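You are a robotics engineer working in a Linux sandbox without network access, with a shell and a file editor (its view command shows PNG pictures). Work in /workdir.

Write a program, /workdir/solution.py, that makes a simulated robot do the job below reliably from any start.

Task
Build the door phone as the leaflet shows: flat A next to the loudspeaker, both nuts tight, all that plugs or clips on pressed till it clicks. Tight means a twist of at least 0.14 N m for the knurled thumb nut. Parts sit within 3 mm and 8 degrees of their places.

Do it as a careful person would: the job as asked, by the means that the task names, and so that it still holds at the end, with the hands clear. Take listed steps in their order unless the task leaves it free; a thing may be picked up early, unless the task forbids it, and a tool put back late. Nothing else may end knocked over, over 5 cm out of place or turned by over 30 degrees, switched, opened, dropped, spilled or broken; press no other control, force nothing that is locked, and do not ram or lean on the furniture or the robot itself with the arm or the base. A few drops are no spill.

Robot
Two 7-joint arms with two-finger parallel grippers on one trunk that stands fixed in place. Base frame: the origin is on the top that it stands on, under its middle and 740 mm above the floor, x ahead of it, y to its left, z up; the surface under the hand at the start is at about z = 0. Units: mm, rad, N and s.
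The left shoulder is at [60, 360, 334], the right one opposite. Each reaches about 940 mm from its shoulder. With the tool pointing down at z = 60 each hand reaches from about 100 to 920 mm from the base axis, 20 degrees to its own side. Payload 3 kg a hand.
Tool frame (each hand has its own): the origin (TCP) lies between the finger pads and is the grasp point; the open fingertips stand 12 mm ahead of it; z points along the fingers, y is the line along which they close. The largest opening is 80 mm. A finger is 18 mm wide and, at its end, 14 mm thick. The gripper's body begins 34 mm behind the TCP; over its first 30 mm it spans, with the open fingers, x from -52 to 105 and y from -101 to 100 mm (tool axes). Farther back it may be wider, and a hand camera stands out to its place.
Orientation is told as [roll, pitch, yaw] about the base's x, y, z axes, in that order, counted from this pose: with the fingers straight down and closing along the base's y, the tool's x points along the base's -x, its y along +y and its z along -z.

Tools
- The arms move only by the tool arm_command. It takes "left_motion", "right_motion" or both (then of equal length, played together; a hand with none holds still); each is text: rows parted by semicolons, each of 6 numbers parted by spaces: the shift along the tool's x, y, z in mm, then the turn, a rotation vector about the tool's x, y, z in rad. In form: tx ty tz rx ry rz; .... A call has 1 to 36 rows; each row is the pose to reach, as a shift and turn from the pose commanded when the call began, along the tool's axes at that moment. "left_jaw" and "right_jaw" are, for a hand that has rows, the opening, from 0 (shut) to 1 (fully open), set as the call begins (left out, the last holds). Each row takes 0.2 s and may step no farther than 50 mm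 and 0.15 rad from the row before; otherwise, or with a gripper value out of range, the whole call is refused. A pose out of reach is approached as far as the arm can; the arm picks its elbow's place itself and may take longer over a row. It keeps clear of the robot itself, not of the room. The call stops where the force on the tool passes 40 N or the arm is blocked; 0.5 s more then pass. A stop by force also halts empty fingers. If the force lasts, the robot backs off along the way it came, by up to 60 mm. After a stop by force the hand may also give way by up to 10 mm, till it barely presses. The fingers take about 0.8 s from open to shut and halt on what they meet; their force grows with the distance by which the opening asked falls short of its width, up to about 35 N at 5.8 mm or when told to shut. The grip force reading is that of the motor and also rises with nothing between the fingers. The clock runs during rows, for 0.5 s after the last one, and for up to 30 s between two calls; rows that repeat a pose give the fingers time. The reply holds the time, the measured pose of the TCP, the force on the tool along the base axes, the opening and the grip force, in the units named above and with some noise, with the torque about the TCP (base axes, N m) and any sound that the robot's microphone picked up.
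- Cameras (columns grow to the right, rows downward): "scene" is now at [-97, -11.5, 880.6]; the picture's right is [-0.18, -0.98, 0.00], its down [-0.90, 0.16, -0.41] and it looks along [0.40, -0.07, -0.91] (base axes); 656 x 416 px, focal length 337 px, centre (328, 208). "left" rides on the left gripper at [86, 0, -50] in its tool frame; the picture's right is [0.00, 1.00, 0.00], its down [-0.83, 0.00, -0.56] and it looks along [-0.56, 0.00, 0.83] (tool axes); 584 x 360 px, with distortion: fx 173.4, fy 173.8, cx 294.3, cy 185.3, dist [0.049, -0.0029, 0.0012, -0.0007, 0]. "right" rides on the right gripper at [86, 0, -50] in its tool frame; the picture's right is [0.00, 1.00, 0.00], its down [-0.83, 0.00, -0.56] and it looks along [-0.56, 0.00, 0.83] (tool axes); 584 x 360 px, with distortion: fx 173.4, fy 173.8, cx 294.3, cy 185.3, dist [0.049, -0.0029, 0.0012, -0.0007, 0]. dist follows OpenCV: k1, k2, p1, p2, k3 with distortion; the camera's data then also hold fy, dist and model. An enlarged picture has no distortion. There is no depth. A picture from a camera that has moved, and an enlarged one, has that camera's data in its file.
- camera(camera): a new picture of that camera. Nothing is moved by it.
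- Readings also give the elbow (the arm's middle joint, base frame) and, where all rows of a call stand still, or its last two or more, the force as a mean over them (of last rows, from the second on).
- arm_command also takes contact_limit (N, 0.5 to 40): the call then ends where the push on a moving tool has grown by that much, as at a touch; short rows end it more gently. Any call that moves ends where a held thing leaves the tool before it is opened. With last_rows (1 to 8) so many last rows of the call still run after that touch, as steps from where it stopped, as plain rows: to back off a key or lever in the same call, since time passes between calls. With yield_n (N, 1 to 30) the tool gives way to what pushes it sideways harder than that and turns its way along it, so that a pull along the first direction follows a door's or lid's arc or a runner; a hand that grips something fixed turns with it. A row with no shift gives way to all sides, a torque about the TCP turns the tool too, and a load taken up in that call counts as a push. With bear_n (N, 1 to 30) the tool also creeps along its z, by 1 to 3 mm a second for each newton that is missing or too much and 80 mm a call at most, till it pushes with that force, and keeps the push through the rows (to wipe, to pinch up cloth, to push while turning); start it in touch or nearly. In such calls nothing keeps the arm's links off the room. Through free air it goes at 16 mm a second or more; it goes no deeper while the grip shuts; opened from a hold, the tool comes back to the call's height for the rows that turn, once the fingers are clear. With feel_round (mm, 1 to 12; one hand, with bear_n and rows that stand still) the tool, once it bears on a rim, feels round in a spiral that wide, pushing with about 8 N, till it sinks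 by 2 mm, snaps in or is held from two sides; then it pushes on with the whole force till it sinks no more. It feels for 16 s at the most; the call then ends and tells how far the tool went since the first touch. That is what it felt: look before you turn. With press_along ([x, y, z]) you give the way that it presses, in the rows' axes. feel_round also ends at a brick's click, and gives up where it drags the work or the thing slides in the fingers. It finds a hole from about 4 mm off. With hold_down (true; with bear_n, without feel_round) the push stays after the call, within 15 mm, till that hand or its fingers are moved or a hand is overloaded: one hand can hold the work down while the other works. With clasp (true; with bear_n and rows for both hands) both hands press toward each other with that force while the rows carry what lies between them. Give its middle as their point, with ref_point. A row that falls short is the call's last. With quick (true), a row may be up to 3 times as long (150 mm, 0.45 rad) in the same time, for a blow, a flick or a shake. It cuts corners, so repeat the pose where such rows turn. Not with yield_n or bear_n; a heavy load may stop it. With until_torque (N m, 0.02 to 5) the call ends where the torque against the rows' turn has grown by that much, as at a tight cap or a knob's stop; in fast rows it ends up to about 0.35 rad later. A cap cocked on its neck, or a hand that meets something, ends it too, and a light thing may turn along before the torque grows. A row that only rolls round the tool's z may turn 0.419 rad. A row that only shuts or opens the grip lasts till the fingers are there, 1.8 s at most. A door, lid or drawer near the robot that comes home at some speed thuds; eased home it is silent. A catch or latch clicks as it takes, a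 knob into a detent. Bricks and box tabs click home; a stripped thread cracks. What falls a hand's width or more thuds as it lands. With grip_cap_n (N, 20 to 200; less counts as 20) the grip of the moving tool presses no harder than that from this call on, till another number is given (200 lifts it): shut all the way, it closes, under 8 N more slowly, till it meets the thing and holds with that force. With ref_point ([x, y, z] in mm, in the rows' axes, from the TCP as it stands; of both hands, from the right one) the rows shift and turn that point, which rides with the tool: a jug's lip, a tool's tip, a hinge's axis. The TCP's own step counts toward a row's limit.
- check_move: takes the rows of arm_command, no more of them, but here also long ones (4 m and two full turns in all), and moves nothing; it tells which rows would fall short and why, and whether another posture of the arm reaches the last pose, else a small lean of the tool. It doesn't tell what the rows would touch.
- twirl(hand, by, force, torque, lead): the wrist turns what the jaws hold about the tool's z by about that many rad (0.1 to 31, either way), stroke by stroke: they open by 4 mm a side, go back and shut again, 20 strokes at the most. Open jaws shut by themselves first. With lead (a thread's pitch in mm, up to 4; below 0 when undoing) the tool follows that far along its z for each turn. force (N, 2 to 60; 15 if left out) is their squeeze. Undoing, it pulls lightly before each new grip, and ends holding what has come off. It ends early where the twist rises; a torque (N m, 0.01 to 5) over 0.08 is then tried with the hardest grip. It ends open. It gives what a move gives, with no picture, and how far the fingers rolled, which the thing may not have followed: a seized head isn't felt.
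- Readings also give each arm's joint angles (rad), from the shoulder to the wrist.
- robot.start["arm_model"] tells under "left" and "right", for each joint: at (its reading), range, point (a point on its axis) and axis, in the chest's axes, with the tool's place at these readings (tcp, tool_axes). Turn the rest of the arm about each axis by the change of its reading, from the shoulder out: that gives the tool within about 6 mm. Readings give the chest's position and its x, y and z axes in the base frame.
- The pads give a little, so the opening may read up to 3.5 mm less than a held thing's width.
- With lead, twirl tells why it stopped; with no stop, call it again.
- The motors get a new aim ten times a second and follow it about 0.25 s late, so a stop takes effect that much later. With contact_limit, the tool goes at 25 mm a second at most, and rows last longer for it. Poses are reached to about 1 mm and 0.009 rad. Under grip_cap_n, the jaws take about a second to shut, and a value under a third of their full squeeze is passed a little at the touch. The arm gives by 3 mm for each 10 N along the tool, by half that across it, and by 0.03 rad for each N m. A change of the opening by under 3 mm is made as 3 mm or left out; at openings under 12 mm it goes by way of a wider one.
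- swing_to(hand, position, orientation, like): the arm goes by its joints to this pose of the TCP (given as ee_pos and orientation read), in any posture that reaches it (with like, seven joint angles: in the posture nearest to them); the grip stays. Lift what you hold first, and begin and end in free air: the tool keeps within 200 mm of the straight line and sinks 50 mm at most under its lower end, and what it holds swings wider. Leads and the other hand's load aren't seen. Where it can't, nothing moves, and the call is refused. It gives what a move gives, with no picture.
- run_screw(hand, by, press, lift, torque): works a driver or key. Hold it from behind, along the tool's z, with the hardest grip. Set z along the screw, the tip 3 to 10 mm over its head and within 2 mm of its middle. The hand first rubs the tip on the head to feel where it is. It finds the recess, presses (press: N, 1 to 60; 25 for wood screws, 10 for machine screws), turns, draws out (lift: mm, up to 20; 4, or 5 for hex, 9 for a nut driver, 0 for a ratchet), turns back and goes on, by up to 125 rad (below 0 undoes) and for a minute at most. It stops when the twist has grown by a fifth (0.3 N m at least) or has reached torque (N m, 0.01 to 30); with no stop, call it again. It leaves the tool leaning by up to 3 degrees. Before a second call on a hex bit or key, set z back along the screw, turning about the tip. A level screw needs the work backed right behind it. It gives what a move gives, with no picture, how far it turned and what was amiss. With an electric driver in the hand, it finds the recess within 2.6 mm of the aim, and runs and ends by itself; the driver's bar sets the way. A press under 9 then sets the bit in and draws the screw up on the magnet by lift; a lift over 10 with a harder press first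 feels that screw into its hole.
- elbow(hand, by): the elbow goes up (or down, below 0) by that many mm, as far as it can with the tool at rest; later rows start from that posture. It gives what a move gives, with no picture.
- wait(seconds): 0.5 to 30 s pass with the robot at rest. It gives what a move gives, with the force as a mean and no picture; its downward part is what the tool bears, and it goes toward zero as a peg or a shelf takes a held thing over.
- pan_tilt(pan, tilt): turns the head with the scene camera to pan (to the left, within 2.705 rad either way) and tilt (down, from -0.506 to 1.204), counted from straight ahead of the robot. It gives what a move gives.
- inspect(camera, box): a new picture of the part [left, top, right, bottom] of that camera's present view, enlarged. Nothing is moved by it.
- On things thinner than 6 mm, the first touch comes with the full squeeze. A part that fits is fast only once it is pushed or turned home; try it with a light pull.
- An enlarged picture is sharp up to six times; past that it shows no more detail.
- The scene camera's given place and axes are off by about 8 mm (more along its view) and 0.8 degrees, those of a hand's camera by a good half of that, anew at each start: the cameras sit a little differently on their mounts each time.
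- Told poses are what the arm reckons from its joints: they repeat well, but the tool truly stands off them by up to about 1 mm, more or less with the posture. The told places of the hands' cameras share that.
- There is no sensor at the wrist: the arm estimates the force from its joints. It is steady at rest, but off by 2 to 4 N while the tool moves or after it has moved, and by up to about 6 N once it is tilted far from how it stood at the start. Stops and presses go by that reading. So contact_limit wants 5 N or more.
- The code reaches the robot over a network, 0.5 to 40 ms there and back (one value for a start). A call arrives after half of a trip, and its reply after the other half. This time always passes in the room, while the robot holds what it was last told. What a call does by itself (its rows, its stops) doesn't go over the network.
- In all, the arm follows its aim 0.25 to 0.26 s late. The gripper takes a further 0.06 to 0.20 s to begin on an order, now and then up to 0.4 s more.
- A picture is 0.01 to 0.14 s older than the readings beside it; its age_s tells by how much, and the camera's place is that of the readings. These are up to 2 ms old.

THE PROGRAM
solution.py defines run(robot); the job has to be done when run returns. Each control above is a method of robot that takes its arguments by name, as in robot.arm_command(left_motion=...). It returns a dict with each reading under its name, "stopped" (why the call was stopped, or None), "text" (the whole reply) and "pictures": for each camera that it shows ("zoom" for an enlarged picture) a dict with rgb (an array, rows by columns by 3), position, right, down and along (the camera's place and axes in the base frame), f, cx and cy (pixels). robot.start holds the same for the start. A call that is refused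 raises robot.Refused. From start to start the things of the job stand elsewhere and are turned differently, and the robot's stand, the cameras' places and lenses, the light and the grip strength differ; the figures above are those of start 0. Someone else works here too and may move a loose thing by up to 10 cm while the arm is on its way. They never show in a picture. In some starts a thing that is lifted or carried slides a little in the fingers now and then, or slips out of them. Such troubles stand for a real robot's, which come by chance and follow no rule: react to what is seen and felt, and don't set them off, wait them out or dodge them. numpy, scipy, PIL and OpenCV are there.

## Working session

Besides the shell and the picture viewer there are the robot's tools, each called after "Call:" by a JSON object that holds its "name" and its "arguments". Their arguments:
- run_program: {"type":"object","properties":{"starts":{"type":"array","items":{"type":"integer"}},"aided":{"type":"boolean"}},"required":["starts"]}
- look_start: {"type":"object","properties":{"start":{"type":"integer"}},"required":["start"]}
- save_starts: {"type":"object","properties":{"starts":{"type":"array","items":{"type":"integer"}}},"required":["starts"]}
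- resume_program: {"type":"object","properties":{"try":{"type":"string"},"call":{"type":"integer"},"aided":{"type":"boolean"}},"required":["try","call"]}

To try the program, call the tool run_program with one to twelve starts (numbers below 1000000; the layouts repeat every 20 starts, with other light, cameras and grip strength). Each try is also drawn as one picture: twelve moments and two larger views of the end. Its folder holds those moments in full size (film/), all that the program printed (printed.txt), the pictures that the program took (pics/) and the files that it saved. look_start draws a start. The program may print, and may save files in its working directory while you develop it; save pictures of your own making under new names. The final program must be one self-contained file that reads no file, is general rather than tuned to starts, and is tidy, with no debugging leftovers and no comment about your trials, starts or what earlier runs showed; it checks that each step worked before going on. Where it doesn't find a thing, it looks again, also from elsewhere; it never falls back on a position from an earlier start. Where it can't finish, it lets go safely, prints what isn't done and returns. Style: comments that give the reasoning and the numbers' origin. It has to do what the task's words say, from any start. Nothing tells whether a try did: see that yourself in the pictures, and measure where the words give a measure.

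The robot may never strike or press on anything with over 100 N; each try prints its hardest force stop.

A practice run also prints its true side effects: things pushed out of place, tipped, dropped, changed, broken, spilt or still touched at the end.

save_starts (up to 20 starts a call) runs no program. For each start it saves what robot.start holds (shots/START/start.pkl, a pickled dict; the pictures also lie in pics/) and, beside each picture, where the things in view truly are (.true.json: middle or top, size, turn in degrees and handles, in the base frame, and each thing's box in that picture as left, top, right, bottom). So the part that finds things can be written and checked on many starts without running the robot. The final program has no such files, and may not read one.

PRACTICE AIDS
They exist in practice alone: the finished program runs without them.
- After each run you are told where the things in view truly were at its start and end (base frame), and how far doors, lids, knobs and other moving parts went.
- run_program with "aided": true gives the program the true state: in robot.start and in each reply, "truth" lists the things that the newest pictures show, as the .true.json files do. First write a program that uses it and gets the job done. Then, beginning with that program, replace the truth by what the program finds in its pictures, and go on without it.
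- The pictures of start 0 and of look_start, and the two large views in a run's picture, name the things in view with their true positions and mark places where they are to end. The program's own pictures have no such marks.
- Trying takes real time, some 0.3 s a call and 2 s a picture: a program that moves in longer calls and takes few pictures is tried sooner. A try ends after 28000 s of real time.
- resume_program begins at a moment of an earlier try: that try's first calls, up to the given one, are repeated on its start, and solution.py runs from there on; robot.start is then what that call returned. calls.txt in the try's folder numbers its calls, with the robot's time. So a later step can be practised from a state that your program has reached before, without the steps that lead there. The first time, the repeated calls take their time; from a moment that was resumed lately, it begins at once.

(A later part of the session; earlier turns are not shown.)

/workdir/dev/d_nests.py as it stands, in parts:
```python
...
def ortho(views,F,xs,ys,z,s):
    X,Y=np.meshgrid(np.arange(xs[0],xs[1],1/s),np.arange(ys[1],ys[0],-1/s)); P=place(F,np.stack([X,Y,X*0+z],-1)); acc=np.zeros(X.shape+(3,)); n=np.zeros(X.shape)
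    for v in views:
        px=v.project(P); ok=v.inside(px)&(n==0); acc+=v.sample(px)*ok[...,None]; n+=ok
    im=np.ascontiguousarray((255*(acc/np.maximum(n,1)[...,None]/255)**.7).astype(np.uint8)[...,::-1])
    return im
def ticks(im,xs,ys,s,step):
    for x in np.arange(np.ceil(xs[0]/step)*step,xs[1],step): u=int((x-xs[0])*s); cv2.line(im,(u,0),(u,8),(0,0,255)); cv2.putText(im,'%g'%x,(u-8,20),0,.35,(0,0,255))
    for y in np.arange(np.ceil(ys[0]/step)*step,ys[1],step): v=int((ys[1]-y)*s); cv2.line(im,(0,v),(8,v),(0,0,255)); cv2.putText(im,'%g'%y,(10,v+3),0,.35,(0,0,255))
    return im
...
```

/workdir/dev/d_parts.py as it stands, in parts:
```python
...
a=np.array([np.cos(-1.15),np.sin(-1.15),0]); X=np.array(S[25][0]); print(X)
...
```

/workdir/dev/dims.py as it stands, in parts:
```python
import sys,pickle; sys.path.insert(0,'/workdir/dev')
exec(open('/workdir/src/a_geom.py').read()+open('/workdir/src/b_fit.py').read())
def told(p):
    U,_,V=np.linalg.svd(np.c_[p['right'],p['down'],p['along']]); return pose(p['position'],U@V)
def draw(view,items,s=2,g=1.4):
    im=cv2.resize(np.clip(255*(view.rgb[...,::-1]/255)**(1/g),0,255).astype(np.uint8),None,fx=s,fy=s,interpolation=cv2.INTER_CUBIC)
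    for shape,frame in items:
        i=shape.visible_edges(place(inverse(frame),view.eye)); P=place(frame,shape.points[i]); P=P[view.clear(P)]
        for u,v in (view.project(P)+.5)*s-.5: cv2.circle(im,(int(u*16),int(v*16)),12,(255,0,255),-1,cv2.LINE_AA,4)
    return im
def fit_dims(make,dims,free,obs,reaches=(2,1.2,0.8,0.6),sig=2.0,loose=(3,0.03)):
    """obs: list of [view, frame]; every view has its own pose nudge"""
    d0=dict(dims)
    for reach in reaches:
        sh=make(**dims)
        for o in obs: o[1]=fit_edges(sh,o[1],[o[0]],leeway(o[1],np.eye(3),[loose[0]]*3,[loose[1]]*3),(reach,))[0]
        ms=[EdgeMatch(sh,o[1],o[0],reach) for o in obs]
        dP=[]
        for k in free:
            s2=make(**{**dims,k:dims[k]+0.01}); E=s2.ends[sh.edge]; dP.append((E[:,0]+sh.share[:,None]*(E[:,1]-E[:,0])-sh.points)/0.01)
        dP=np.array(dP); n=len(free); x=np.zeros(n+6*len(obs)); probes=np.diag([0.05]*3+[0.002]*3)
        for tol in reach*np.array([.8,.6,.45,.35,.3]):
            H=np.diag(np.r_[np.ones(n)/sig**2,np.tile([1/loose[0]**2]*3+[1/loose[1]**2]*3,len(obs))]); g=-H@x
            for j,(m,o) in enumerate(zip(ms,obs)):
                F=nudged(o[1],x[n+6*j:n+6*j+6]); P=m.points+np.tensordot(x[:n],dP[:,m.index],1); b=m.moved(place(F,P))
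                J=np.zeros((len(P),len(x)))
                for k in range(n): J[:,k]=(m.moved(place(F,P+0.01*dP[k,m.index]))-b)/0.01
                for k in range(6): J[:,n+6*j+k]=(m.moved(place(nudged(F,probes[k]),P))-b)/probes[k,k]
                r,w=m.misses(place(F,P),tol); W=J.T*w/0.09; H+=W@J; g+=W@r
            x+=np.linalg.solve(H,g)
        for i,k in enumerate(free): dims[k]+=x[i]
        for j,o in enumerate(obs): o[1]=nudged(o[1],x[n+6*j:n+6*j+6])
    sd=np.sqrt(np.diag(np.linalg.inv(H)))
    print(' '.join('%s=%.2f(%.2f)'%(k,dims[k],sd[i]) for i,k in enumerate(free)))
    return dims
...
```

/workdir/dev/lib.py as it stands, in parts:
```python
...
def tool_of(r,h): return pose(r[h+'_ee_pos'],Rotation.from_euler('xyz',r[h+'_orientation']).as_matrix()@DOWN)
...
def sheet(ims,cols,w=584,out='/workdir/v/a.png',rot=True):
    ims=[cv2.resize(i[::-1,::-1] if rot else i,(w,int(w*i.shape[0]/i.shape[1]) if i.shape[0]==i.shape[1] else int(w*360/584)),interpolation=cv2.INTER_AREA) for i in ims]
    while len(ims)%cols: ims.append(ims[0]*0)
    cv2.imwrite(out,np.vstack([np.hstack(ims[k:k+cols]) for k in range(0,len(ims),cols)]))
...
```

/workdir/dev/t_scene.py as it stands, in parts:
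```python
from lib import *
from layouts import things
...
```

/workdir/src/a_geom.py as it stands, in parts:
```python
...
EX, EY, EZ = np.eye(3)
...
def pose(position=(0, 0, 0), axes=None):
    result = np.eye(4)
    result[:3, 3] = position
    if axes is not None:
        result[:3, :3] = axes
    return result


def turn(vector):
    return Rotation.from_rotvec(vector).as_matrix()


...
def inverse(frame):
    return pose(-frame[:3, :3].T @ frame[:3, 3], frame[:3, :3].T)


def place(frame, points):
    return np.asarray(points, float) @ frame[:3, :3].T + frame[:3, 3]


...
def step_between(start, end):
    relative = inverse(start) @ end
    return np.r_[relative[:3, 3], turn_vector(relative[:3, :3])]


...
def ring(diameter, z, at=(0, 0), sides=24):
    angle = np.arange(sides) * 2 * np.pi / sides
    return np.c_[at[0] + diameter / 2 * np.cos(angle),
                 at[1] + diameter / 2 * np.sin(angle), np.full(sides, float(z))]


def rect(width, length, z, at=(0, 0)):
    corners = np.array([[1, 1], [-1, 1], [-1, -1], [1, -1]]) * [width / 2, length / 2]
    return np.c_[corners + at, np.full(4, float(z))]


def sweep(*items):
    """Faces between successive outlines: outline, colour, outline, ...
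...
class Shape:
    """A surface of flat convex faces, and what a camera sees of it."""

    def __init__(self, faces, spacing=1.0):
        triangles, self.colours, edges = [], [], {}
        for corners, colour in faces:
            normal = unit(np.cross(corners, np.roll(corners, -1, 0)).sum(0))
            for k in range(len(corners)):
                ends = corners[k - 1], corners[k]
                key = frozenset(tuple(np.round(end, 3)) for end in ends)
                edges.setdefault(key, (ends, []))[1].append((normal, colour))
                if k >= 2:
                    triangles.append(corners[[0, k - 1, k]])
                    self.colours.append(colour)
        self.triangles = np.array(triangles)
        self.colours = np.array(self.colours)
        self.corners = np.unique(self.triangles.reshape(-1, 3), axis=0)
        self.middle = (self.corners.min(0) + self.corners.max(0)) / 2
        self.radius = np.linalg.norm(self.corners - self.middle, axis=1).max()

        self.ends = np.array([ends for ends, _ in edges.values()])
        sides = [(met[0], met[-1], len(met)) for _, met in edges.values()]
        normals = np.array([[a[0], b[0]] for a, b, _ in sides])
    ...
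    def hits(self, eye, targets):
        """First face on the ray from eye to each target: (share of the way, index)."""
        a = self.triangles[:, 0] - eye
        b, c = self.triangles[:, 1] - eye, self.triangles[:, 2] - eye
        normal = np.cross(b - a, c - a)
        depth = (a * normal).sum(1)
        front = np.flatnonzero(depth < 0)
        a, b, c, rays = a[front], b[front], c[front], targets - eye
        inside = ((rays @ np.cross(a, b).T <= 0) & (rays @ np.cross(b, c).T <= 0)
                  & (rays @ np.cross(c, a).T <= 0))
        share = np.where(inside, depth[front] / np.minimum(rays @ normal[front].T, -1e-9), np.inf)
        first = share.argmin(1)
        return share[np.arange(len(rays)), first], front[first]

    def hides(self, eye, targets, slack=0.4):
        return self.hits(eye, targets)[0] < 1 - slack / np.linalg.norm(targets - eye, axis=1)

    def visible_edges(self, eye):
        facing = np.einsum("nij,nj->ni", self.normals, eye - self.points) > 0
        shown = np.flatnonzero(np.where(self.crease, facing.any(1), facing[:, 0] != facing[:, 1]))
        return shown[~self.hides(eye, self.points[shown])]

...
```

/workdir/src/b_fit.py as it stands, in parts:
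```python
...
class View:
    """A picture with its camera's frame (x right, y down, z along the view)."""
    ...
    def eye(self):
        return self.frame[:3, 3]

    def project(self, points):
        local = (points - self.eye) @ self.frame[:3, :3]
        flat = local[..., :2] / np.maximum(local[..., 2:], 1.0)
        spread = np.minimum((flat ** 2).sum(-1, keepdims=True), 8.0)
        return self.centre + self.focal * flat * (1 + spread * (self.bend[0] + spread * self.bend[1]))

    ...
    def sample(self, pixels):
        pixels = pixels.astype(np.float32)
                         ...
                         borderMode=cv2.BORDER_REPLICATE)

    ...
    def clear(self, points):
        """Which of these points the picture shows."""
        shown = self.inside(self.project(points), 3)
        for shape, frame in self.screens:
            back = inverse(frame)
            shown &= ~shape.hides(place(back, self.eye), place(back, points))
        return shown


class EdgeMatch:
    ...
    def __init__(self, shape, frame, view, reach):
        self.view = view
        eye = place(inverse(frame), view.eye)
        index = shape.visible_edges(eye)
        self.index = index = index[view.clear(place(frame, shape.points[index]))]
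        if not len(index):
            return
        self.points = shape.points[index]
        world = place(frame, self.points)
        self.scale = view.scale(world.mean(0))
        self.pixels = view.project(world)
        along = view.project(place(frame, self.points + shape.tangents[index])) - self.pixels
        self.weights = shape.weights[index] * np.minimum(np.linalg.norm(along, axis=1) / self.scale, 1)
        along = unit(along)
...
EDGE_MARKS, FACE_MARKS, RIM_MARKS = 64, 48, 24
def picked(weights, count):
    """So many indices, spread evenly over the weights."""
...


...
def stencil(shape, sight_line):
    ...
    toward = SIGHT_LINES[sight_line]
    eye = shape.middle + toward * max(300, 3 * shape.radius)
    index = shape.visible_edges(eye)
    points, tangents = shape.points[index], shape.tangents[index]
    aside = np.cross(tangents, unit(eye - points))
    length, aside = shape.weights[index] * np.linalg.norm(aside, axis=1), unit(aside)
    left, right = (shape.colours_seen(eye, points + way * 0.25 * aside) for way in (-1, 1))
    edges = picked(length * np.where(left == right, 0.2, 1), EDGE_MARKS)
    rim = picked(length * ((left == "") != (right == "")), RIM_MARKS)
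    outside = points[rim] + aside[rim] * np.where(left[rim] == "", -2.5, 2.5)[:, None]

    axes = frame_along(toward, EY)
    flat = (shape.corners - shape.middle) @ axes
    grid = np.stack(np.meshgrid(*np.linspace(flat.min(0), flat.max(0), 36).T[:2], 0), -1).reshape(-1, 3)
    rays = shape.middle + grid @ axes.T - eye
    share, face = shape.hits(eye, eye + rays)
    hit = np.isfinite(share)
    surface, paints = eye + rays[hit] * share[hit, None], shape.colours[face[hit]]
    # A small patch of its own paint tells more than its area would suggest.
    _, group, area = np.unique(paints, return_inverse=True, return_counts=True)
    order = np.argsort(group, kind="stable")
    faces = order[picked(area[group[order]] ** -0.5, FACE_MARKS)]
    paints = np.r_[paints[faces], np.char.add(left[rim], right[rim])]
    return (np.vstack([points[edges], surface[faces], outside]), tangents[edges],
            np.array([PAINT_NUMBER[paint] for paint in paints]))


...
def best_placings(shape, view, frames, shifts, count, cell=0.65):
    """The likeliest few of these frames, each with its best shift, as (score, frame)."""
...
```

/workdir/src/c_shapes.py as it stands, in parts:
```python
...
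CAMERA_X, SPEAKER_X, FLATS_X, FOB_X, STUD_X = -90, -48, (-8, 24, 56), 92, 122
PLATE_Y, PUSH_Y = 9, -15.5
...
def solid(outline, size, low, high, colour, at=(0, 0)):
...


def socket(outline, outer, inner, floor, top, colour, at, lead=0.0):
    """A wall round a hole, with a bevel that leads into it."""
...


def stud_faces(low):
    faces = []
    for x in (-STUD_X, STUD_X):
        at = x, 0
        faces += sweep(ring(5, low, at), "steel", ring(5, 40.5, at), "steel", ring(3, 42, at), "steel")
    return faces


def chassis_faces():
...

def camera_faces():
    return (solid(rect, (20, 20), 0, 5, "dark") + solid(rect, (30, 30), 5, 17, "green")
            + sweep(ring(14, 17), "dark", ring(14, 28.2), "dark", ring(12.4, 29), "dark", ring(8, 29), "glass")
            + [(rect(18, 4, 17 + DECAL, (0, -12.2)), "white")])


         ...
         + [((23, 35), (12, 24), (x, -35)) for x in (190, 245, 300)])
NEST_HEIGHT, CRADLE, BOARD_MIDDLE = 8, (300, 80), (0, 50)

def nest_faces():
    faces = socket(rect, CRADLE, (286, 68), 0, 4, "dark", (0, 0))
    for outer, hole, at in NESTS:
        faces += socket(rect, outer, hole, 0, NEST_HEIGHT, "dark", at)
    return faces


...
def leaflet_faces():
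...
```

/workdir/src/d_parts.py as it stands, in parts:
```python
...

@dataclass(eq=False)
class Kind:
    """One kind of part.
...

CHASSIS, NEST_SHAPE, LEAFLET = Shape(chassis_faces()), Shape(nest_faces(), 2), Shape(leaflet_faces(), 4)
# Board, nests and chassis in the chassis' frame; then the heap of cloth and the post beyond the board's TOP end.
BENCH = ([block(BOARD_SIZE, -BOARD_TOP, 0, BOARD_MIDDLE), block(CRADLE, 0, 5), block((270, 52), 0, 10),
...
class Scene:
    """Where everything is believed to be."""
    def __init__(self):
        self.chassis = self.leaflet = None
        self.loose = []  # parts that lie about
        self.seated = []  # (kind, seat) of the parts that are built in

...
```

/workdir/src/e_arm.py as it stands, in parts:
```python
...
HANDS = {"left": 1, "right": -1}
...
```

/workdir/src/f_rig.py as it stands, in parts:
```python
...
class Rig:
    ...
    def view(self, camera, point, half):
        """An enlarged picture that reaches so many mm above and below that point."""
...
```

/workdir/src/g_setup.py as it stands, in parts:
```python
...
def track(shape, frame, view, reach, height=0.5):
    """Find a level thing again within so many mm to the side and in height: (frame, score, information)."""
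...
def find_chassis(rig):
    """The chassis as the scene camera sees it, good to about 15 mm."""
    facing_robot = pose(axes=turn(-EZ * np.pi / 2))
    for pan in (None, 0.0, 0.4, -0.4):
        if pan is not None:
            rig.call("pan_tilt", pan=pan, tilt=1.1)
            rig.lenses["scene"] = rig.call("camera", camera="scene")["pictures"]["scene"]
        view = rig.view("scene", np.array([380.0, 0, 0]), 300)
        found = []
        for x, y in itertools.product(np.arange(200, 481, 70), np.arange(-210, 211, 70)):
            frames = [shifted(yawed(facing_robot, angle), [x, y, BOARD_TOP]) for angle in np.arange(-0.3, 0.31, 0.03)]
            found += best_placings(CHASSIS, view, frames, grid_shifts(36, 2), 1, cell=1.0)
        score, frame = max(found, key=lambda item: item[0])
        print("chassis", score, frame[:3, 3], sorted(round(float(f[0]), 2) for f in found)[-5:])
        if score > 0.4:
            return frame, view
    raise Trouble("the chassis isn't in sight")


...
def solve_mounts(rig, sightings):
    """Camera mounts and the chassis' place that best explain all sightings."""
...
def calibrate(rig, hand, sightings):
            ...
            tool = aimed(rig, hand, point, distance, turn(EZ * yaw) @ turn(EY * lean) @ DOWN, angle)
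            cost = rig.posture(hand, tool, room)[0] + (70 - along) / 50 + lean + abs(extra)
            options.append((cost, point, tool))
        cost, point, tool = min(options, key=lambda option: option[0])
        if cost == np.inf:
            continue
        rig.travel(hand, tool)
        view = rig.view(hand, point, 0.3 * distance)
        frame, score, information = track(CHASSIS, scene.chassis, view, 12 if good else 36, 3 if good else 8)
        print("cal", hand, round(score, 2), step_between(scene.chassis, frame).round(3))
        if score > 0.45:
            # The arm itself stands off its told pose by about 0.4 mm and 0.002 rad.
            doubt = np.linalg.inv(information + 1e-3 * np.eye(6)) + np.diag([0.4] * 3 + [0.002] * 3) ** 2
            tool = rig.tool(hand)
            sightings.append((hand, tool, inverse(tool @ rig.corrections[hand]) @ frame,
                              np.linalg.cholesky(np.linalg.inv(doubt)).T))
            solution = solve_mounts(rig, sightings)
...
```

Call:
{"name": "run_program", "arguments": {"starts": [0,16], "aided": true}}

```text
start 0: the program ran to its end; ended at 63 s after 59 calls; force stops 0; side effects: none; picture: runs/022_start0/film.png
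truly, at the start (base frame, mm): round loudspeaker middle [256.0, 124.0, 17.0], turned 19.0 degrees; red name plate middle [303.0, -411.0, 22.0], turned -109.0 degrees; teal name plate middle [369.0, -93.0, 22.0], turned -175.0 degrees; door phone cover middle [425.0, -70.0, 24.0], turned -90.0 degrees; camera module middle [164.0, 95.0, 15.0], turned 136.0 degrees; fob reader middle [159.0, 175.0, 10.0], turned 102.0 degrees; steel bell push middle [352.0, -262.0, 16.0], turned 127.0 degrees; steel bell push middle [391.0, -353.0, 16.0], turned -91.0 degrees; knurled thumb nut middle [366.0, -192.0, 17.0], turned 179.0 degrees; knurled thumb nut middle [380.0, -313.0, 17.0], turned -34.0 degrees; lens bezel middle [304.0, -495.0, 6.0], turned 120.0 degrees; rain hood middle [383.0, 243.0, 35.0], turned -55.0 degrees; door phone leaflet middle [583.0, -70.0, 133.0], turned -90.0 degrees; green job board middle [340.0, -70.0, 9.0], turned -90.0 degrees; door phone chassis middle [290.0, -70.0, 30.0], turned -90.0 degrees
truly, at the end (base frame, mm): round loudspeaker middle [256.0, 124.0, 17.0], turned 19.0 degrees; red name plate middle [303.0, -411.0, 22.0], turned -109.0 degrees; yellow name plate middle [243.0, -424.0, 22.0], turned -115.0 degrees; teal name plate middle [369.0, -93.0, 22.0], turned -175.0 degrees; door phone cover middle [425.0, -70.0, 24.0], turned -90.0 degrees; camera module middle [164.0, 95.0, 15.0], turned 136.0 degrees; fob reader middle [159.0, 175.0, 10.0], turned 102.0 degrees; steel bell push middle [352.0, -262.0, 16.0], turned 127.0 degrees; steel bell push middle [171.0, -490.0, 7.0], turned 1.0 degrees; steel bell push middle [391.0, -353.0, 16.0], turned -91.0 degrees; knurled thumb nut middle [366.0, -192.0, 17.0], turned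 179.0 degrees; knurled thumb nut middle [380.0, -313.0, 17.0], turned -34.0 degrees; lens bezel middle [304.0, -495.0, 6.0], turned 120.0 degrees; rain hood middle [383.0, 243.0, 35.0], turned -55.0 degrees; door phone leaflet middle [583.0, -70.0, 133.0], turned -90.0 degrees; green job board middle [340.0, -70.0, 9.0], turned -90.0 degrees
chassis 0.58819795 [292. -66.   9.] [0.39, 0.4, 0.41, 0.42, 0.59]
cal left 0.76 [ 6.194 -0.519  1.559 -0.014 -0.005 -0.001]
cal left 0.87 [-3.93  -3.87   0.339  0.001  0.019  0.001]
cal left 0.81 [ 0.275 -0.255  0.64  -0.015 -0.005 -0.002]
cal left 0.84 [ 0.639 -0.877 -1.531  0.003 -0.01   0.003]
cal left 0.88 [-0.162  0.411  0.019  0.004 -0.015 -0.   ]
mount 22.183005506663598 [ 0.159 -1.359  0.219  0.002  0.005  0.002  0.    -0.     0.    -0.     0.    -0.    -0.067  0.107  0.022 -0.001 -0.    -0.002] [290.25  -70.486   9.022]
cal right 0.65 [-0.143  2.732 -1.611 -0.022 -0.01  -0.004]
cal right 0.86 [-0.715 -3.196 -3.064  0.01  -0.022  0.007]
cal right 0.82 [-0.085  0.271 -0.096 -0.019 -0.003 -0.001]
cal right 0.83 [-2.384  0.987  0.289  0.001  0.011  0.001]
cal right 0.86 [-0.945  0.573 -1.919 -0.002  0.019  0.002]
mount 66.01225399191334 [ 0.31  -1.423  0.215  0.003  0.006  0.001  0.982 -2.768 -3.744  0.     0.001  0.    -0.116  0.008 -0.052 -0.002 -0.001 -0.   ] [290.09  -69.922   8.948]
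62.9

start 16: the program ran to its end; ended at 61 s after 49 calls; force stops 0; side effects: none; picture: runs/022_start16/film.png
truly, at the start (base frame, mm): round loudspeaker middle [299.0, 61.0, 17.0], turned -171.0 degrees; red name plate middle [292.0, -364.0, 22.0], turned -92.0 degrees; yellow name plate middle [250.0, -498.0, 7.0], turned 31.0 degrees; teal name plate middle [408.0, -338.0, 22.0], turned -151.0 degrees; door phone cover middle [375.0, -120.0, 24.0], turned -90.0 degrees; camera module middle [159.0, -100.0, 24.0], turned -129.0 degrees; fob reader middle [255.0, 211.0, 19.0], turned -156.0 degrees; steel bell push middle [306.0, -292.0, 15.0], turned -168.0 degrees; steel bell push middle [257.0, -443.0, 15.0], turned -129.0 degrees; knurled thumb nut middle [335.0, -320.0, 17.0], turned -90.0 degrees; knurled thumb nut middle [335.0, -380.0, 17.0], turned -90.0 degrees; lens bezel middle [340.0, -515.0, 6.0], turned -138.0 degrees; rain hood middle [285.0, 136.0, 35.0], turned -94.0 degrees; door phone leaflet middle [533.0, -120.0, 133.0], turned -90.0 degrees; green job board middle [290.0, -120.0, 9.0], turned -90.0 degrees; door phone chassis middle [240.0, -120.0, 30.0], turned -90.0 degrees
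truly, at the end (base frame, mm): round loudspeaker middle [299.0, 61.0, 17.0], turned -171.0 degrees; red name plate middle [292.0, -364.0, 22.0], turned -92.0 degrees; yellow name plate middle [250.0, -498.0, 7.0], turned 31.0 degrees; teal name plate middle [408.0, -338.0, 22.0], turned -151.0 degrees; door phone cover middle [375.0, -120.0, 24.0], turned -90.0 degrees; camera module middle [159.0, -100.0, 24.0], turned -129.0 degrees; fob reader middle [255.0, 211.0, 19.0], turned -156.0 degrees; steel bell push middle [306.0, -292.0, 15.0], turned -168.0 degrees; steel bell push middle [195.0, -539.0, 7.0], turned -13.0 degrees; steel bell push middle [257.0, -443.0, 15.0], turned -129.0 degrees; knurled thumb nut middle [335.0, -320.0, 17.0], turned -90.0 degrees; knurled thumb nut middle [335.0, -380.0, 17.0], turned -90.0 degrees; lens bezel middle [340.0, -515.0, 6.0], turned -138.0 degrees; rain hood middle [285.0, 136.0, 35.0], turned -94.0 degrees; door phone leaflet middle [533.0, -120.0, 133.0], turned -90.0 degrees; green job board middle [290.0, -120.0, 9.0], turned -90.0 degrees
chassis 0.5231184 [ 236. -126.    9.] [0.4, 0.41, 0.42, 0.5, 0.52]
cal left 0.66 [-6.249  5.289 -9.129 -0.023 -0.016  0.054]
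cal left 0.9 [ -0.156 -10.797   0.976  -0.009   0.022   0.008]
cal left 0.87 [ 1.264 -0.328 -0.161 -0.012  0.005  0.003]
cal left 0.84 [ 0.292 -0.593 -1.719  0.006 -0.009  0.002]
cal left 0.91 [ 0.463  0.193 -0.434  0.004 -0.013  0.001]
mount 33.59871661359122 [ -2.101   1.331 -10.061  -0.002   0.005  -0.002  -0.      0.     -0.      0.      0.      0.      0.027  -0.005  -0.039  -0.     -0.001  -0.001] [ 240.086 -120.808    8.961]
cal right 0.65 [ 4.018  4.878  3.934 -0.01  -0.008  0.002]
cal right 0.9 [-0.33  -0.885  0.125  0.004 -0.02   0.001]
cal right 0.81 [-1.234 -0.634  0.883 -0.021 -0.002  0.001]
cal right 0.79 [-0.432 -0.454 -0.225 -0.001  0.005  0.   ]
cal right 0.86 [-1.134  0.542 -0.632 -0.002 -0.001  0.002]
mount 60.22074293366333 [ -2.306   1.271 -10.181  -0.001   0.006  -0.004   2.284  -5.893   2.023   0.001   0.005   0.002  -0.131   0.005  -0.02   -0.001  -0.002  -0.001] [ 239.789 -120.613    8.98 ]
61.4
```

```bash
cd /workdir/dev && python3 - <<'E'
s=open('dims.py').read()
s=s.replace("exec(open('/workdir/src/a_geom.py').read()+open('/workdir/src/b_fit.py').read())","from lib import *")
s=s[:s.index("def told")]+s[s.index("def fit_dims"):]
open('dims.py','w').write(s)
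E
cat > d_ch2.py <<'E'
from dims import *
def chassis(z0,z1,W0,L0,W1,L1,cx,cw,ci,cz,sx,so,si,sz,p0,py,pw,pl,pi,pj,pz,by,bo,bi,bz,fx,fw,fl,fi,fj,fz,td,tz,ud,uz,ch,cd,kw,kl,kz,ki,kj):
    f=sweep(rect(W0,L0,0),'dark',rect(W0,L0,z0),'dark')+sweep(rect(W1,L1,z0),'dark',rect(W1,L1,z1),'dark')
    f+=sweep(rect(kw,kl,0),'dark',rect(kw,kl,kz),'dark',rect(ki,kj,kz),'dark',rect(ki,kj,0))
    def sock(o,a,b,z,at):
        return sweep(o(*a,z1,at),'cream',o(*a,z,at),'cream',o(*[x+2*ch for x in b],z,at),'cream',o(*b,z-cd,at),'cream',o(*b,z1,at))
    f+=sock(rect,(cw,cw),(ci,ci),cz,(cx,0))+sock(ring,(so,),(si,),sz,(sx,0))+sock(rect,(fw,fl),(fi,fj),fz,(fx,0))
    for x in (p0,p0+32,p0+64): f+=sock(rect,(pw,pl),(pi,pj),pz,(x,py))+sock(ring,(bo,),(bi,),bz,(x,by))
    for x in (-122,122): f+=sweep(ring(td,z1,(x,0)),'dark',ring(td,tz,(x,0)),'dark')+sweep(ring(ud,tz,(x,0)),'steel',ring(ud,uz-1.5,(x,0)),'steel',ring(ud-2,uz,(x,0)),'steel')
    return Shape(f,1.5)
d=dict(z0=4,z1=10,W0=284,L0=66,W1=270,L1=52,cx=-90,cw=27,ci=20.8,cz=16,sx=-48,so=43.4,si=37.2,sz=15,p0=-8,py=9,pw=16,pl=28.2,pi=11.7,pj=24,pz=18,by=-15.5,bo=14.3,bi=8.5,bz=18,fx=92,fw=25,fl=33,fi=19,fj=27,fz=16,td=9,tz=31,ud=5,uz=42,ch=1,cd=1.2,kw=300,kl=80,kz=4,ki=286,kj=68)
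obs=[]
for f in glob.glob('/workdir/runs/022_*/data.pkl'):
    D=pickle.load(open(f,'rb'))
    for v in D['views']:
        if v['tag']=='cal':
            h=v['camera']; T=tool_of(v['reading'],h); obs.append([View(v['picture'],T@D['corr'][h]@inverse(T)@told(v['picture'])),D['chassis']])
first=[o[1] for o in obs]
d=fit_dims(chassis,d,[k for k in d if k not in('cx','fx')],obs,(1.5,1.2,.8,.6,.5),loose=(1,0.001))
for o,F in zip(obs,first): print(step_between(F,o[1])*[1,1,1,1000,1000,1000])
sh=chassis(**d)
sheet([draw(obs[i][0],[(sh,obs[i][1])],1.5) for i in (1,2)],2,876)
E
time python3 d_ch2.py
```

```text
z0=4.57(0.06) z1=10.76(0.05) W0=282.96(0.06) L0=65.24(0.02) W1=269.18(0.07) L1=51.64(0.02) cw=26.95(0.02) ci=20.77(0.03) cz=16.89(0.06) sx=-48.01(0.01) so=43.25(0.02) si=37.03(0.02) sz=15.87(0.06) p0=-7.96(0.01) py=8.96(0.01) pw=16.02(0.02) pl=27.98(0.02) pi=11.63(0.02) pj=23.74(0.03) pz=18.70(0.05) by=-15.47(0.01) bo=14.25(0.02) bi=8.59(0.03) bz=18.70(0.06) fw=24.91(0.03) fl=32.91(0.03) fi=18.64(0.04) fj=26.70(0.04) fz=16.83(0.06) td=9.19(0.06) tz=32.06(0.10) ud=5.06(0.04) uz=42.71(0.09) ch=0.90(0.01) cd=1.20(0.04) kw=297.09(0.05) kl=79.20(0.02) kz=4.45(0.05) ki=286.89(0.06) kj=68.79(0.02)
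[-0.2   0.49 -0.35  0.1   3.99 -0.09]
[ 1.09  0.13 -0.25 -1.26 -1.84  1.07]
[ 0.54  0.13 -0.37 -5.22  1.9  -0.1 ]
[-0.88  0.14  0.97  4.75  7.94  1.02]
[-0.67  0.58 -0.26  3.18  1.41  0.78]
[ 0.18  0.02 -0.34  1.9   0.09  0.  ]
[-0.63 -0.38  0.29  1.97 -3.91 -0.24]
[-0.7  -0.62 -0.09 -0.29  1.32  1.44]
[ 0.38 -0.35  0.32 -1.77 -6.33  0.06]
[-0.3   0.26  0.12 -1.82 -0.64  1.54]
[ 0.16 -0.21 -0.48 -0.9   0.19 -0.84]
[ 1.52  0.09  0.04  0.1  -1.33  0.3 ]
[ 0.39  0.   -0.06 -0.79  1.92  0.22]
[-0.01  0.27  0.68  2.87  6.27  2.37]
[-0.2   0.54 -0.08  2.87  1.93 -0.06]
[-1.13 -0.64 -0.28 -1.99  4.47  1.03]
[-0.85 -0.22  0.75  3.97  8.43  1.52]
[-0.29 -0.16 -0.63 -4.25  3.87  1.43]
[-0.23  0.3   0.59  0.21 -6.74  0.57]
[ 0.01  0.33  0.32 -0.83 -4.37  1.62]
real	0m33.923s
user	0m53.597s
sys	0m2.580s
```

View /workdir/v/a.png

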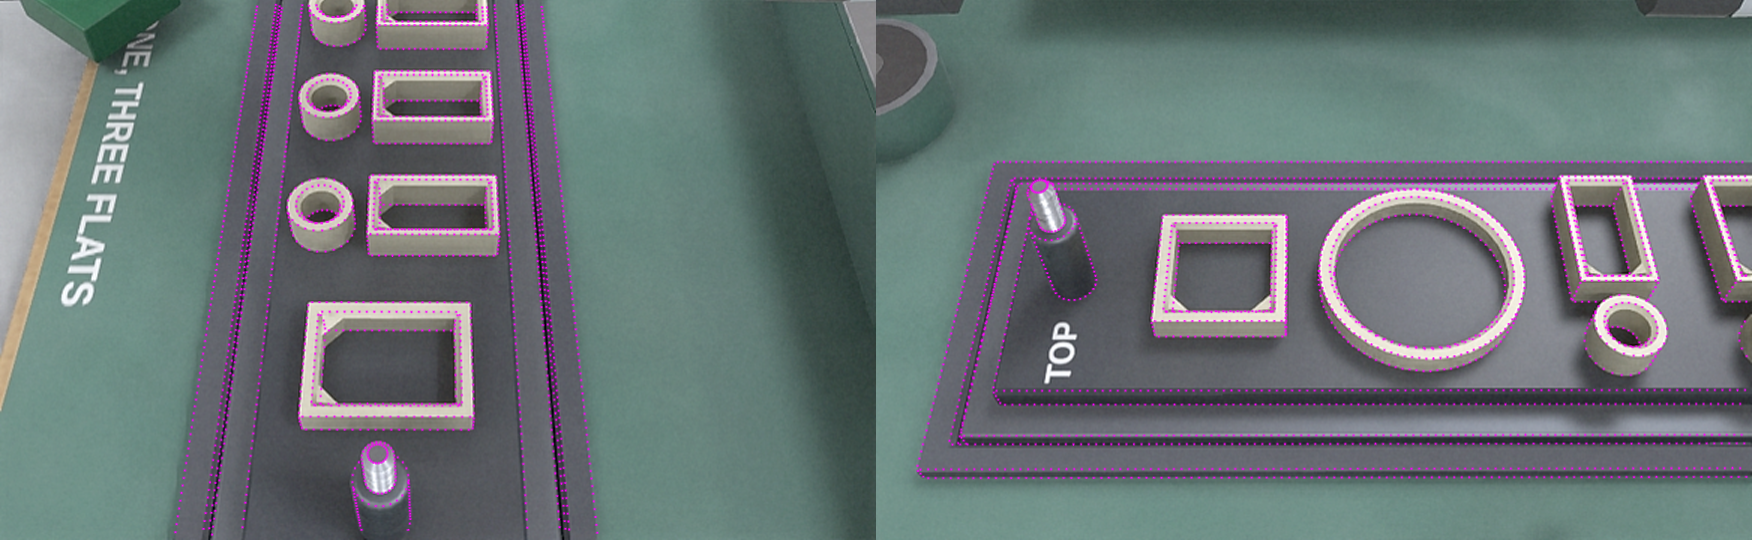

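```bash
cd /workdir && python3 - <<'E'
s=open('src/c_shapes.py').read()
old=s[s.index("def stud_faces"):s.index("def camera_faces")]
s=s.replace(old,'''def base_faces():
    return solid(rect, (284, 66), 0, 4, "dark") + solid(rect, (270, 52), 4, 10, "dark")


def socket_faces():
    faces = (socket(rect, (27, 27), (20.8, 20.8), 10, 16, "cream", (CAMERA_X, 0), 0.9)
             + socket(ring, (43.2,), (37,), 10, 15, "cream", (SPEAKER_X, 0), 0.9)
             + socket(rect, (25, 33), (18.7, 26.7), 10, 16, "cream", (FOB_X, 0), 0.9))
    for x in FLATS_X:
        faces += socket(rect, (16, 28), (11.6, 23.7), 10, 18, "cream", (x, PLATE_Y), 0.9)
        faces += socket(ring, (14.3,), (8.6,), 10, 18, "cream", (x, PUSH_Y), 0.9)
    for at in ((-STUD_X, 0), (STUD_X, 0)):
        faces += sweep(ring(9.2, 10, at), "dark", ring(9.2, 31, at), "dark", ring(5, 31, at), "steel",
                       ring(5, 40.5, at), "steel", ring(3, 42, at), "steel")
    return faces


''')
s=s.replace("8, (300, 80), (0, 50)","8, (297, 79), (0, 50)").replace("(286, 68), 0, 4","(287, 69), 0, 4")
open('src/c_shapes.py','w').write(s)

s=open('src/a_geom.py').read()
s=s.replace('''    """A surface of flat convex faces, and what a camera sees of it."""

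    def __init__(self, faces, spacing=1.0):
        triangles, self.colours, edges = [], [], {}
        for corners, colour in faces:
''','''    """A surface of flat convex faces, and what a camera sees of it. The backing's edges don't count."""

    def __init__(self, faces, spacing=1.0, backing=()):
        self.faces = faces
        triangles, self.colours, edges = [], [], {}
        for corners, colour in [*faces, *backing]:
            triangles += [corners[[0, k - 1, k]] for k in range(2, len(corners))]
            self.colours += [colour] * (len(corners) - 2)
        for corners, colour in faces:
''')
s=s.replace('''                if k >= 2:
                    triangles.append(corners[[0, k - 1, k]])
                    self.colours.append(colour)
''','')
s=s.replace('''        a, b, c, rays = a[front], b[front], c[front], targets - eye
        inside = ((rays @ np.cross(a, b).T <= 0) & (rays @ np.cross(b, c).T <= 0)
                  & (rays @ np.cross(c, a).T <= 0))
        share = np.where(inside, depth[front] / np.minimum(rays @ normal[front].T, -1e-9), np.inf)
        first = share.argmin(1)
        return share[np.arange(len(rays)), first], front[first]
''','''        a, b, c, rays = a[front], b[front], c[front], targets - eye
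        ray, face = np.nonzero((rays @ np.cross(a, b).T <= 0) & (rays @ np.cross(b, c).T <= 0)
                               & (rays @ np.cross(c, a).T <= 0))
        face = front[face]
        share = depth[face] / np.minimum((rays[ray] * normal[face]).sum(1), -1e-9)
        shares, faces = np.full(len(rays), np.inf), np.zeros(len(rays), int)
        nearest_last = np.argsort(-share)
        shares[ray[nearest_last]], faces[ray[nearest_last]] = share[nearest_last], face[nearest_last]
        return shares, faces
''')
s=s.replace('''    def visible_edges(self, eye):
        facing = np.einsum("nij,nj->ni", self.normals, eye - self.points) > 0
        shown = np.flatnonzero(np.where(self.crease, facing.any(1), facing[:, 0] != facing[:, 1]))
''','''    def visible_edges(self, eye, among=True):
        facing = np.einsum("nij,nj->ni", self.normals, eye - self.points) > 0
        shown = np.flatnonzero(np.where(self.crease, facing.any(1), facing[:, 0] != facing[:, 1]) & among)
''')
open('src/a_geom.py','w').write(s)

s=open('src/b_fit.py').read()
s=s.replace('''        index = shape.visible_edges(eye)
        self.index = index = index[view.clear(place(frame, shape.points[index]))]
''','''        index = shape.visible_edges(eye, view.inside(view.project(place(frame, shape.points)), 3))
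        self.index = index = index[view.clear(place(frame, shape.points[index]))]
''')
s=s.replace('''        """Which of these points the picture shows."""
        shown = self.inside(self.project(points), 3)
''','''        """Which of these points no screen hides."""
        shown = np.ones(len(points), bool)
''')
open('src/b_fit.py','w').write(s)

s=open('src/d_parts.py').read()
s=s.replace('''CHASSIS, NEST_SHAPE, LEAFLET = Shape(chassis_faces()), Shape(nest_faces(), 2), Shape(leaflet_faces(), 4)
''','''FIXTURE = Shape(base_faces() + socket_faces() + nest_faces(), 2)
LEAFLET = Shape(leaflet_faces(), 4)
''')
s=s.replace('''@dataclass(eq=False)
class Part:''','''@functools.lru_cache(maxsize=2)
def assembly(seated):
    """The chassis with these parts built in. Its base is dark on dark and rounded, so its edges would mislead."""
    faces = socket_faces()
    for kind, seat in seated:
        faces += [(corners + seat, colour) for corners, colour in kind.shape.faces]
    return Shape(faces, backing=base_faces())


@dataclass(eq=False)
class Part:''')
s=s.replace("        self.seated = []  # (kind","        self.seated = ()  # (kind")
open('src/d_parts.py','w').write(s)
s=open('src/g_setup.py').read()
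s=s.replace("best_placings(CHASSIS, view","best_placings(FIXTURE, view").replace("track(CHASSIS, scene.chassis","track(assembly(scene.seated), scene.chassis")
open('src/g_setup.py','w').write(s)
E
cat > dev/t_cal2.py <<'E'
from lib import *
class R: pass
def recal(f,verbose=True):
    D=pickle.load(open(f,'rb')); rig=R(); rig.scene=Scene(); rig.scene.chassis=D['chassis']; rig.corrections=D['corr']; S=[]
    st=pickle.load(open('/workdir/shots/0/start.pkl','rb')); rig.told_mounts={h:inverse(tool_of(st,h))@told(st['pictures'][h]) for h in HANDS}
    for it in range(2):
        S=[]
        for v in D['views']:
            if v['tag']=='cal':
                h=v['camera']; T=tool_of(v['reading'],h); V=View(v['picture'],T@rig.corrections[h]@inverse(T)@told(v['picture'])); t=time.time()
                F,sc,info=track(assembly(()),rig.scene.chassis,V,5,3)
                if it and verbose: print(h,'%.2f'%sc,step_between(rig.scene.chassis,F)*[1,1,1,1000,1000,1000],'%.1fs'%(time.time()-t))
                doubt=np.linalg.inv(info+1e-3*np.eye(6))+np.diag([0.4]*3+[0.002]*3)**2
                S.append((h,T,inverse(T@rig.corrections[h])@F,np.linalg.cholesky(np.linalg.inv(doubt)).T))
        r=solve_mounts(rig,S)
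    print('cost %.1f'%r.cost,r.x[:12]*np.tile([1,1,1,1000,1000,1000],2),rig.scene.chassis[:3,3],np.degrees(np.arctan2(rig.scene.chassis[1,0],rig.scene.chassis[0,0])).round(2))
    return D,rig
if __name__=='__main__':
    for f in glob.glob('/workdir/runs/022_*/data.pkl'): recal(f)
E
cd dev; OPENBLAS_NUM_THREADS=1 python3 t_cal2.py
```

```text
Traceback (most recent call last):
  File "/workdir/dev/t_cal2.py", line 19, in <module>
    for f in glob.glob('/workdir/runs/022_*/data.pkl'): recal(f)
                                                        ~~~~~^^^
  File "/workdir/dev/t_cal2.py", line 11, in recal
    F,sc,info=track(assembly(()),rig.scene.chassis,V,5,3)
              ~~~~~^^^^^^^^^^^^^^^^^^^^^^^^^^^^^^^^^^^^^^
  File "<string>", line 1158, in track
  File "<string>", line 469, in best_placings
  File "<string>", line 440, in stencil_scores
  File "<string>", line 440, in <genexpr>
  File "<string>", line 432, in stencil
KeyError: np.str_('creamcream')
```

```bash
cd /workdir && python3 - <<'E'
s=open('src/b_fit.py').read()
s=s.replace('''rim = picked(length * ((left == "") != (right == "")), RIM_MARKS)''','''rim = picked(length * (left != right) * np.where((left == "") | (right == ""), 1, 0.01), RIM_MARKS)''')
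s=s.replace('np.char.add(left[rim], right[rim])','np.where(left == "", right, left)[rim]')
open('src/b_fit.py','w').write(s)
E
cd dev; OPENBLAS_NUM_THREADS=1 python3 t_cal2.py
```

```text
left 0.73 [ 0.07  0.45  0.16  1.74  0.69 -0.57] 0.7s
left 0.91 [ 0.43  0.06 -0.32 -0.39 -0.55  0.  ] 0.3s
left 0.90 [ 0.42  0.15  0.25 -1.72 -0.64 -0.94] 0.3s
left 0.88 [ 0.09  0.15 -0.62  0.74 -3.13  0.18] 0.3s
left 0.92 [-0.05  0.44 -0.1   0.52 -0.68  0.11] 0.2s
right 0.72 [ 0.32 -0.05 -0.01  0.13 -0.6  -0.38] 0.6s
right 0.92 [ 0.06 -0.54  0.27  1.41 -4.08 -0.12] 0.3s
right 0.89 [-0.61 -0.45 -0.05 -1.85  0.68  1.34] 0.3s
right 0.80 [ 0.14 -0.27 -0.18 -0.27 -2.7  -0.08] 0.5s
right 0.87 [-0.7   0.03  0.01 -0.69 -1.93  1.09] 0.2s
cost 14.3 [-1.34  1.54 -9.7  -0.24  2.5  -2.88  2.53 -5.36  2.81  3.56  3.61  4.62] [ 239.87 -120.57    8.95] -89.84
left 0.80 [ 0.22  0.   -0.19  0.2  -0.05 -0.56] 0.6s
left 0.89 [ 1.08 -0.08  0.11 -0.63 -1.78 -0.26] 0.3s
left 0.88 [ 0.35  0.02  0.22 -0.82  0.94 -0.24] 0.3s
left 0.87 [ 0.66  0.14 -0.2   0.42  0.6   1.41] 0.3s
left 0.89 [ 0.17  0.34  0.02  0.04 -1.13 -0.12] 0.2s
right 0.73 [-0.65 -0.57  0.16 -0.16  0.48 -0.02] 0.7s
right 0.89 [-0.2  -0.27  0.09 -0.4   0.75 -0.1 ] 0.2s
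right 0.90 [-0.24 -0.2  -0.22 -1.67 -0.15  0.43] 0.3s
right 0.82 [-0.9   0.59  0.07  1.61  1.74 -0.62] 0.4s
right 0.87 [-0.22  0.05  0.22  0.   -3.55  0.56] 0.2s
cost 12.1 [ 0.65 -1.25  0.74  3.37  4.22  1.84  1.86 -3.24 -3.17 -1.53 -2.88 -0.09] [290.27 -69.91   8.95] -89.92
```

```bash
cd /workdir/dev && cat > d_leaf.py <<'E'
from t_cal2 import *
from d_nests import ortho,ticks
D,rig=recal('/workdir/runs/022_start0/data.pkl',False)
V=[]
for v in D['views']:
    if v['tag']=='leaflet':
        h=v['camera']; T=tool_of(v['reading'],h); V.append(View(v['picture'],T@rig.corrections[h]@inverse(T)@told(v['picture'])))
best=[]
for y0 in np.arange(188,204,1.):
    for sl in np.arange(1.0,1.25,0.01):
        F=rig.scene.chassis@pose([0,y0,-9],turn(EX*sl)); X,Y=np.meshgrid(np.arange(-200,200,2.),np.arange(10,290,2.)); P=place(F,np.stack([X,Y,X*0],-1))
        a,b=[v.sample(v.project(P)).mean(2) for v in V]; a,b=[np.clip(x-cv2.GaussianBlur(x,(0,0),8),-40,40) for x in (a,b)]
        best.append((np.corrcoef(a.ravel(),b.ravel())[0,1],y0,sl))
best.sort(reverse=True); print(np.array(best[:4])); _,y0,sl=best[0]
F=rig.scene.chassis@pose([0,y0,-9],turn(EX*sl)); xs,ys=(-240,240),(-30,330)
cv2.imwrite('/workdir/v/a.png',np.hstack([ticks(ortho([v],F,xs,ys,0,1.7),xs,ys,1.7,20) for v in V]))
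E
OPENBLAS_NUM_THREADS=1 python3 d_leaf.py
```

```text
cost 12.1 [ 0.65 -1.25  0.74  3.37  4.22  1.84  1.86 -3.24 -3.17 -1.53 -2.88 -0.09] [290.27 -69.91   8.95] -89.92
[[  0.57 193.     1.05]
 [  0.56 191.     1.04]
 [  0.56 192.     1.05]
 [  0.56 194.     1.06]]
```

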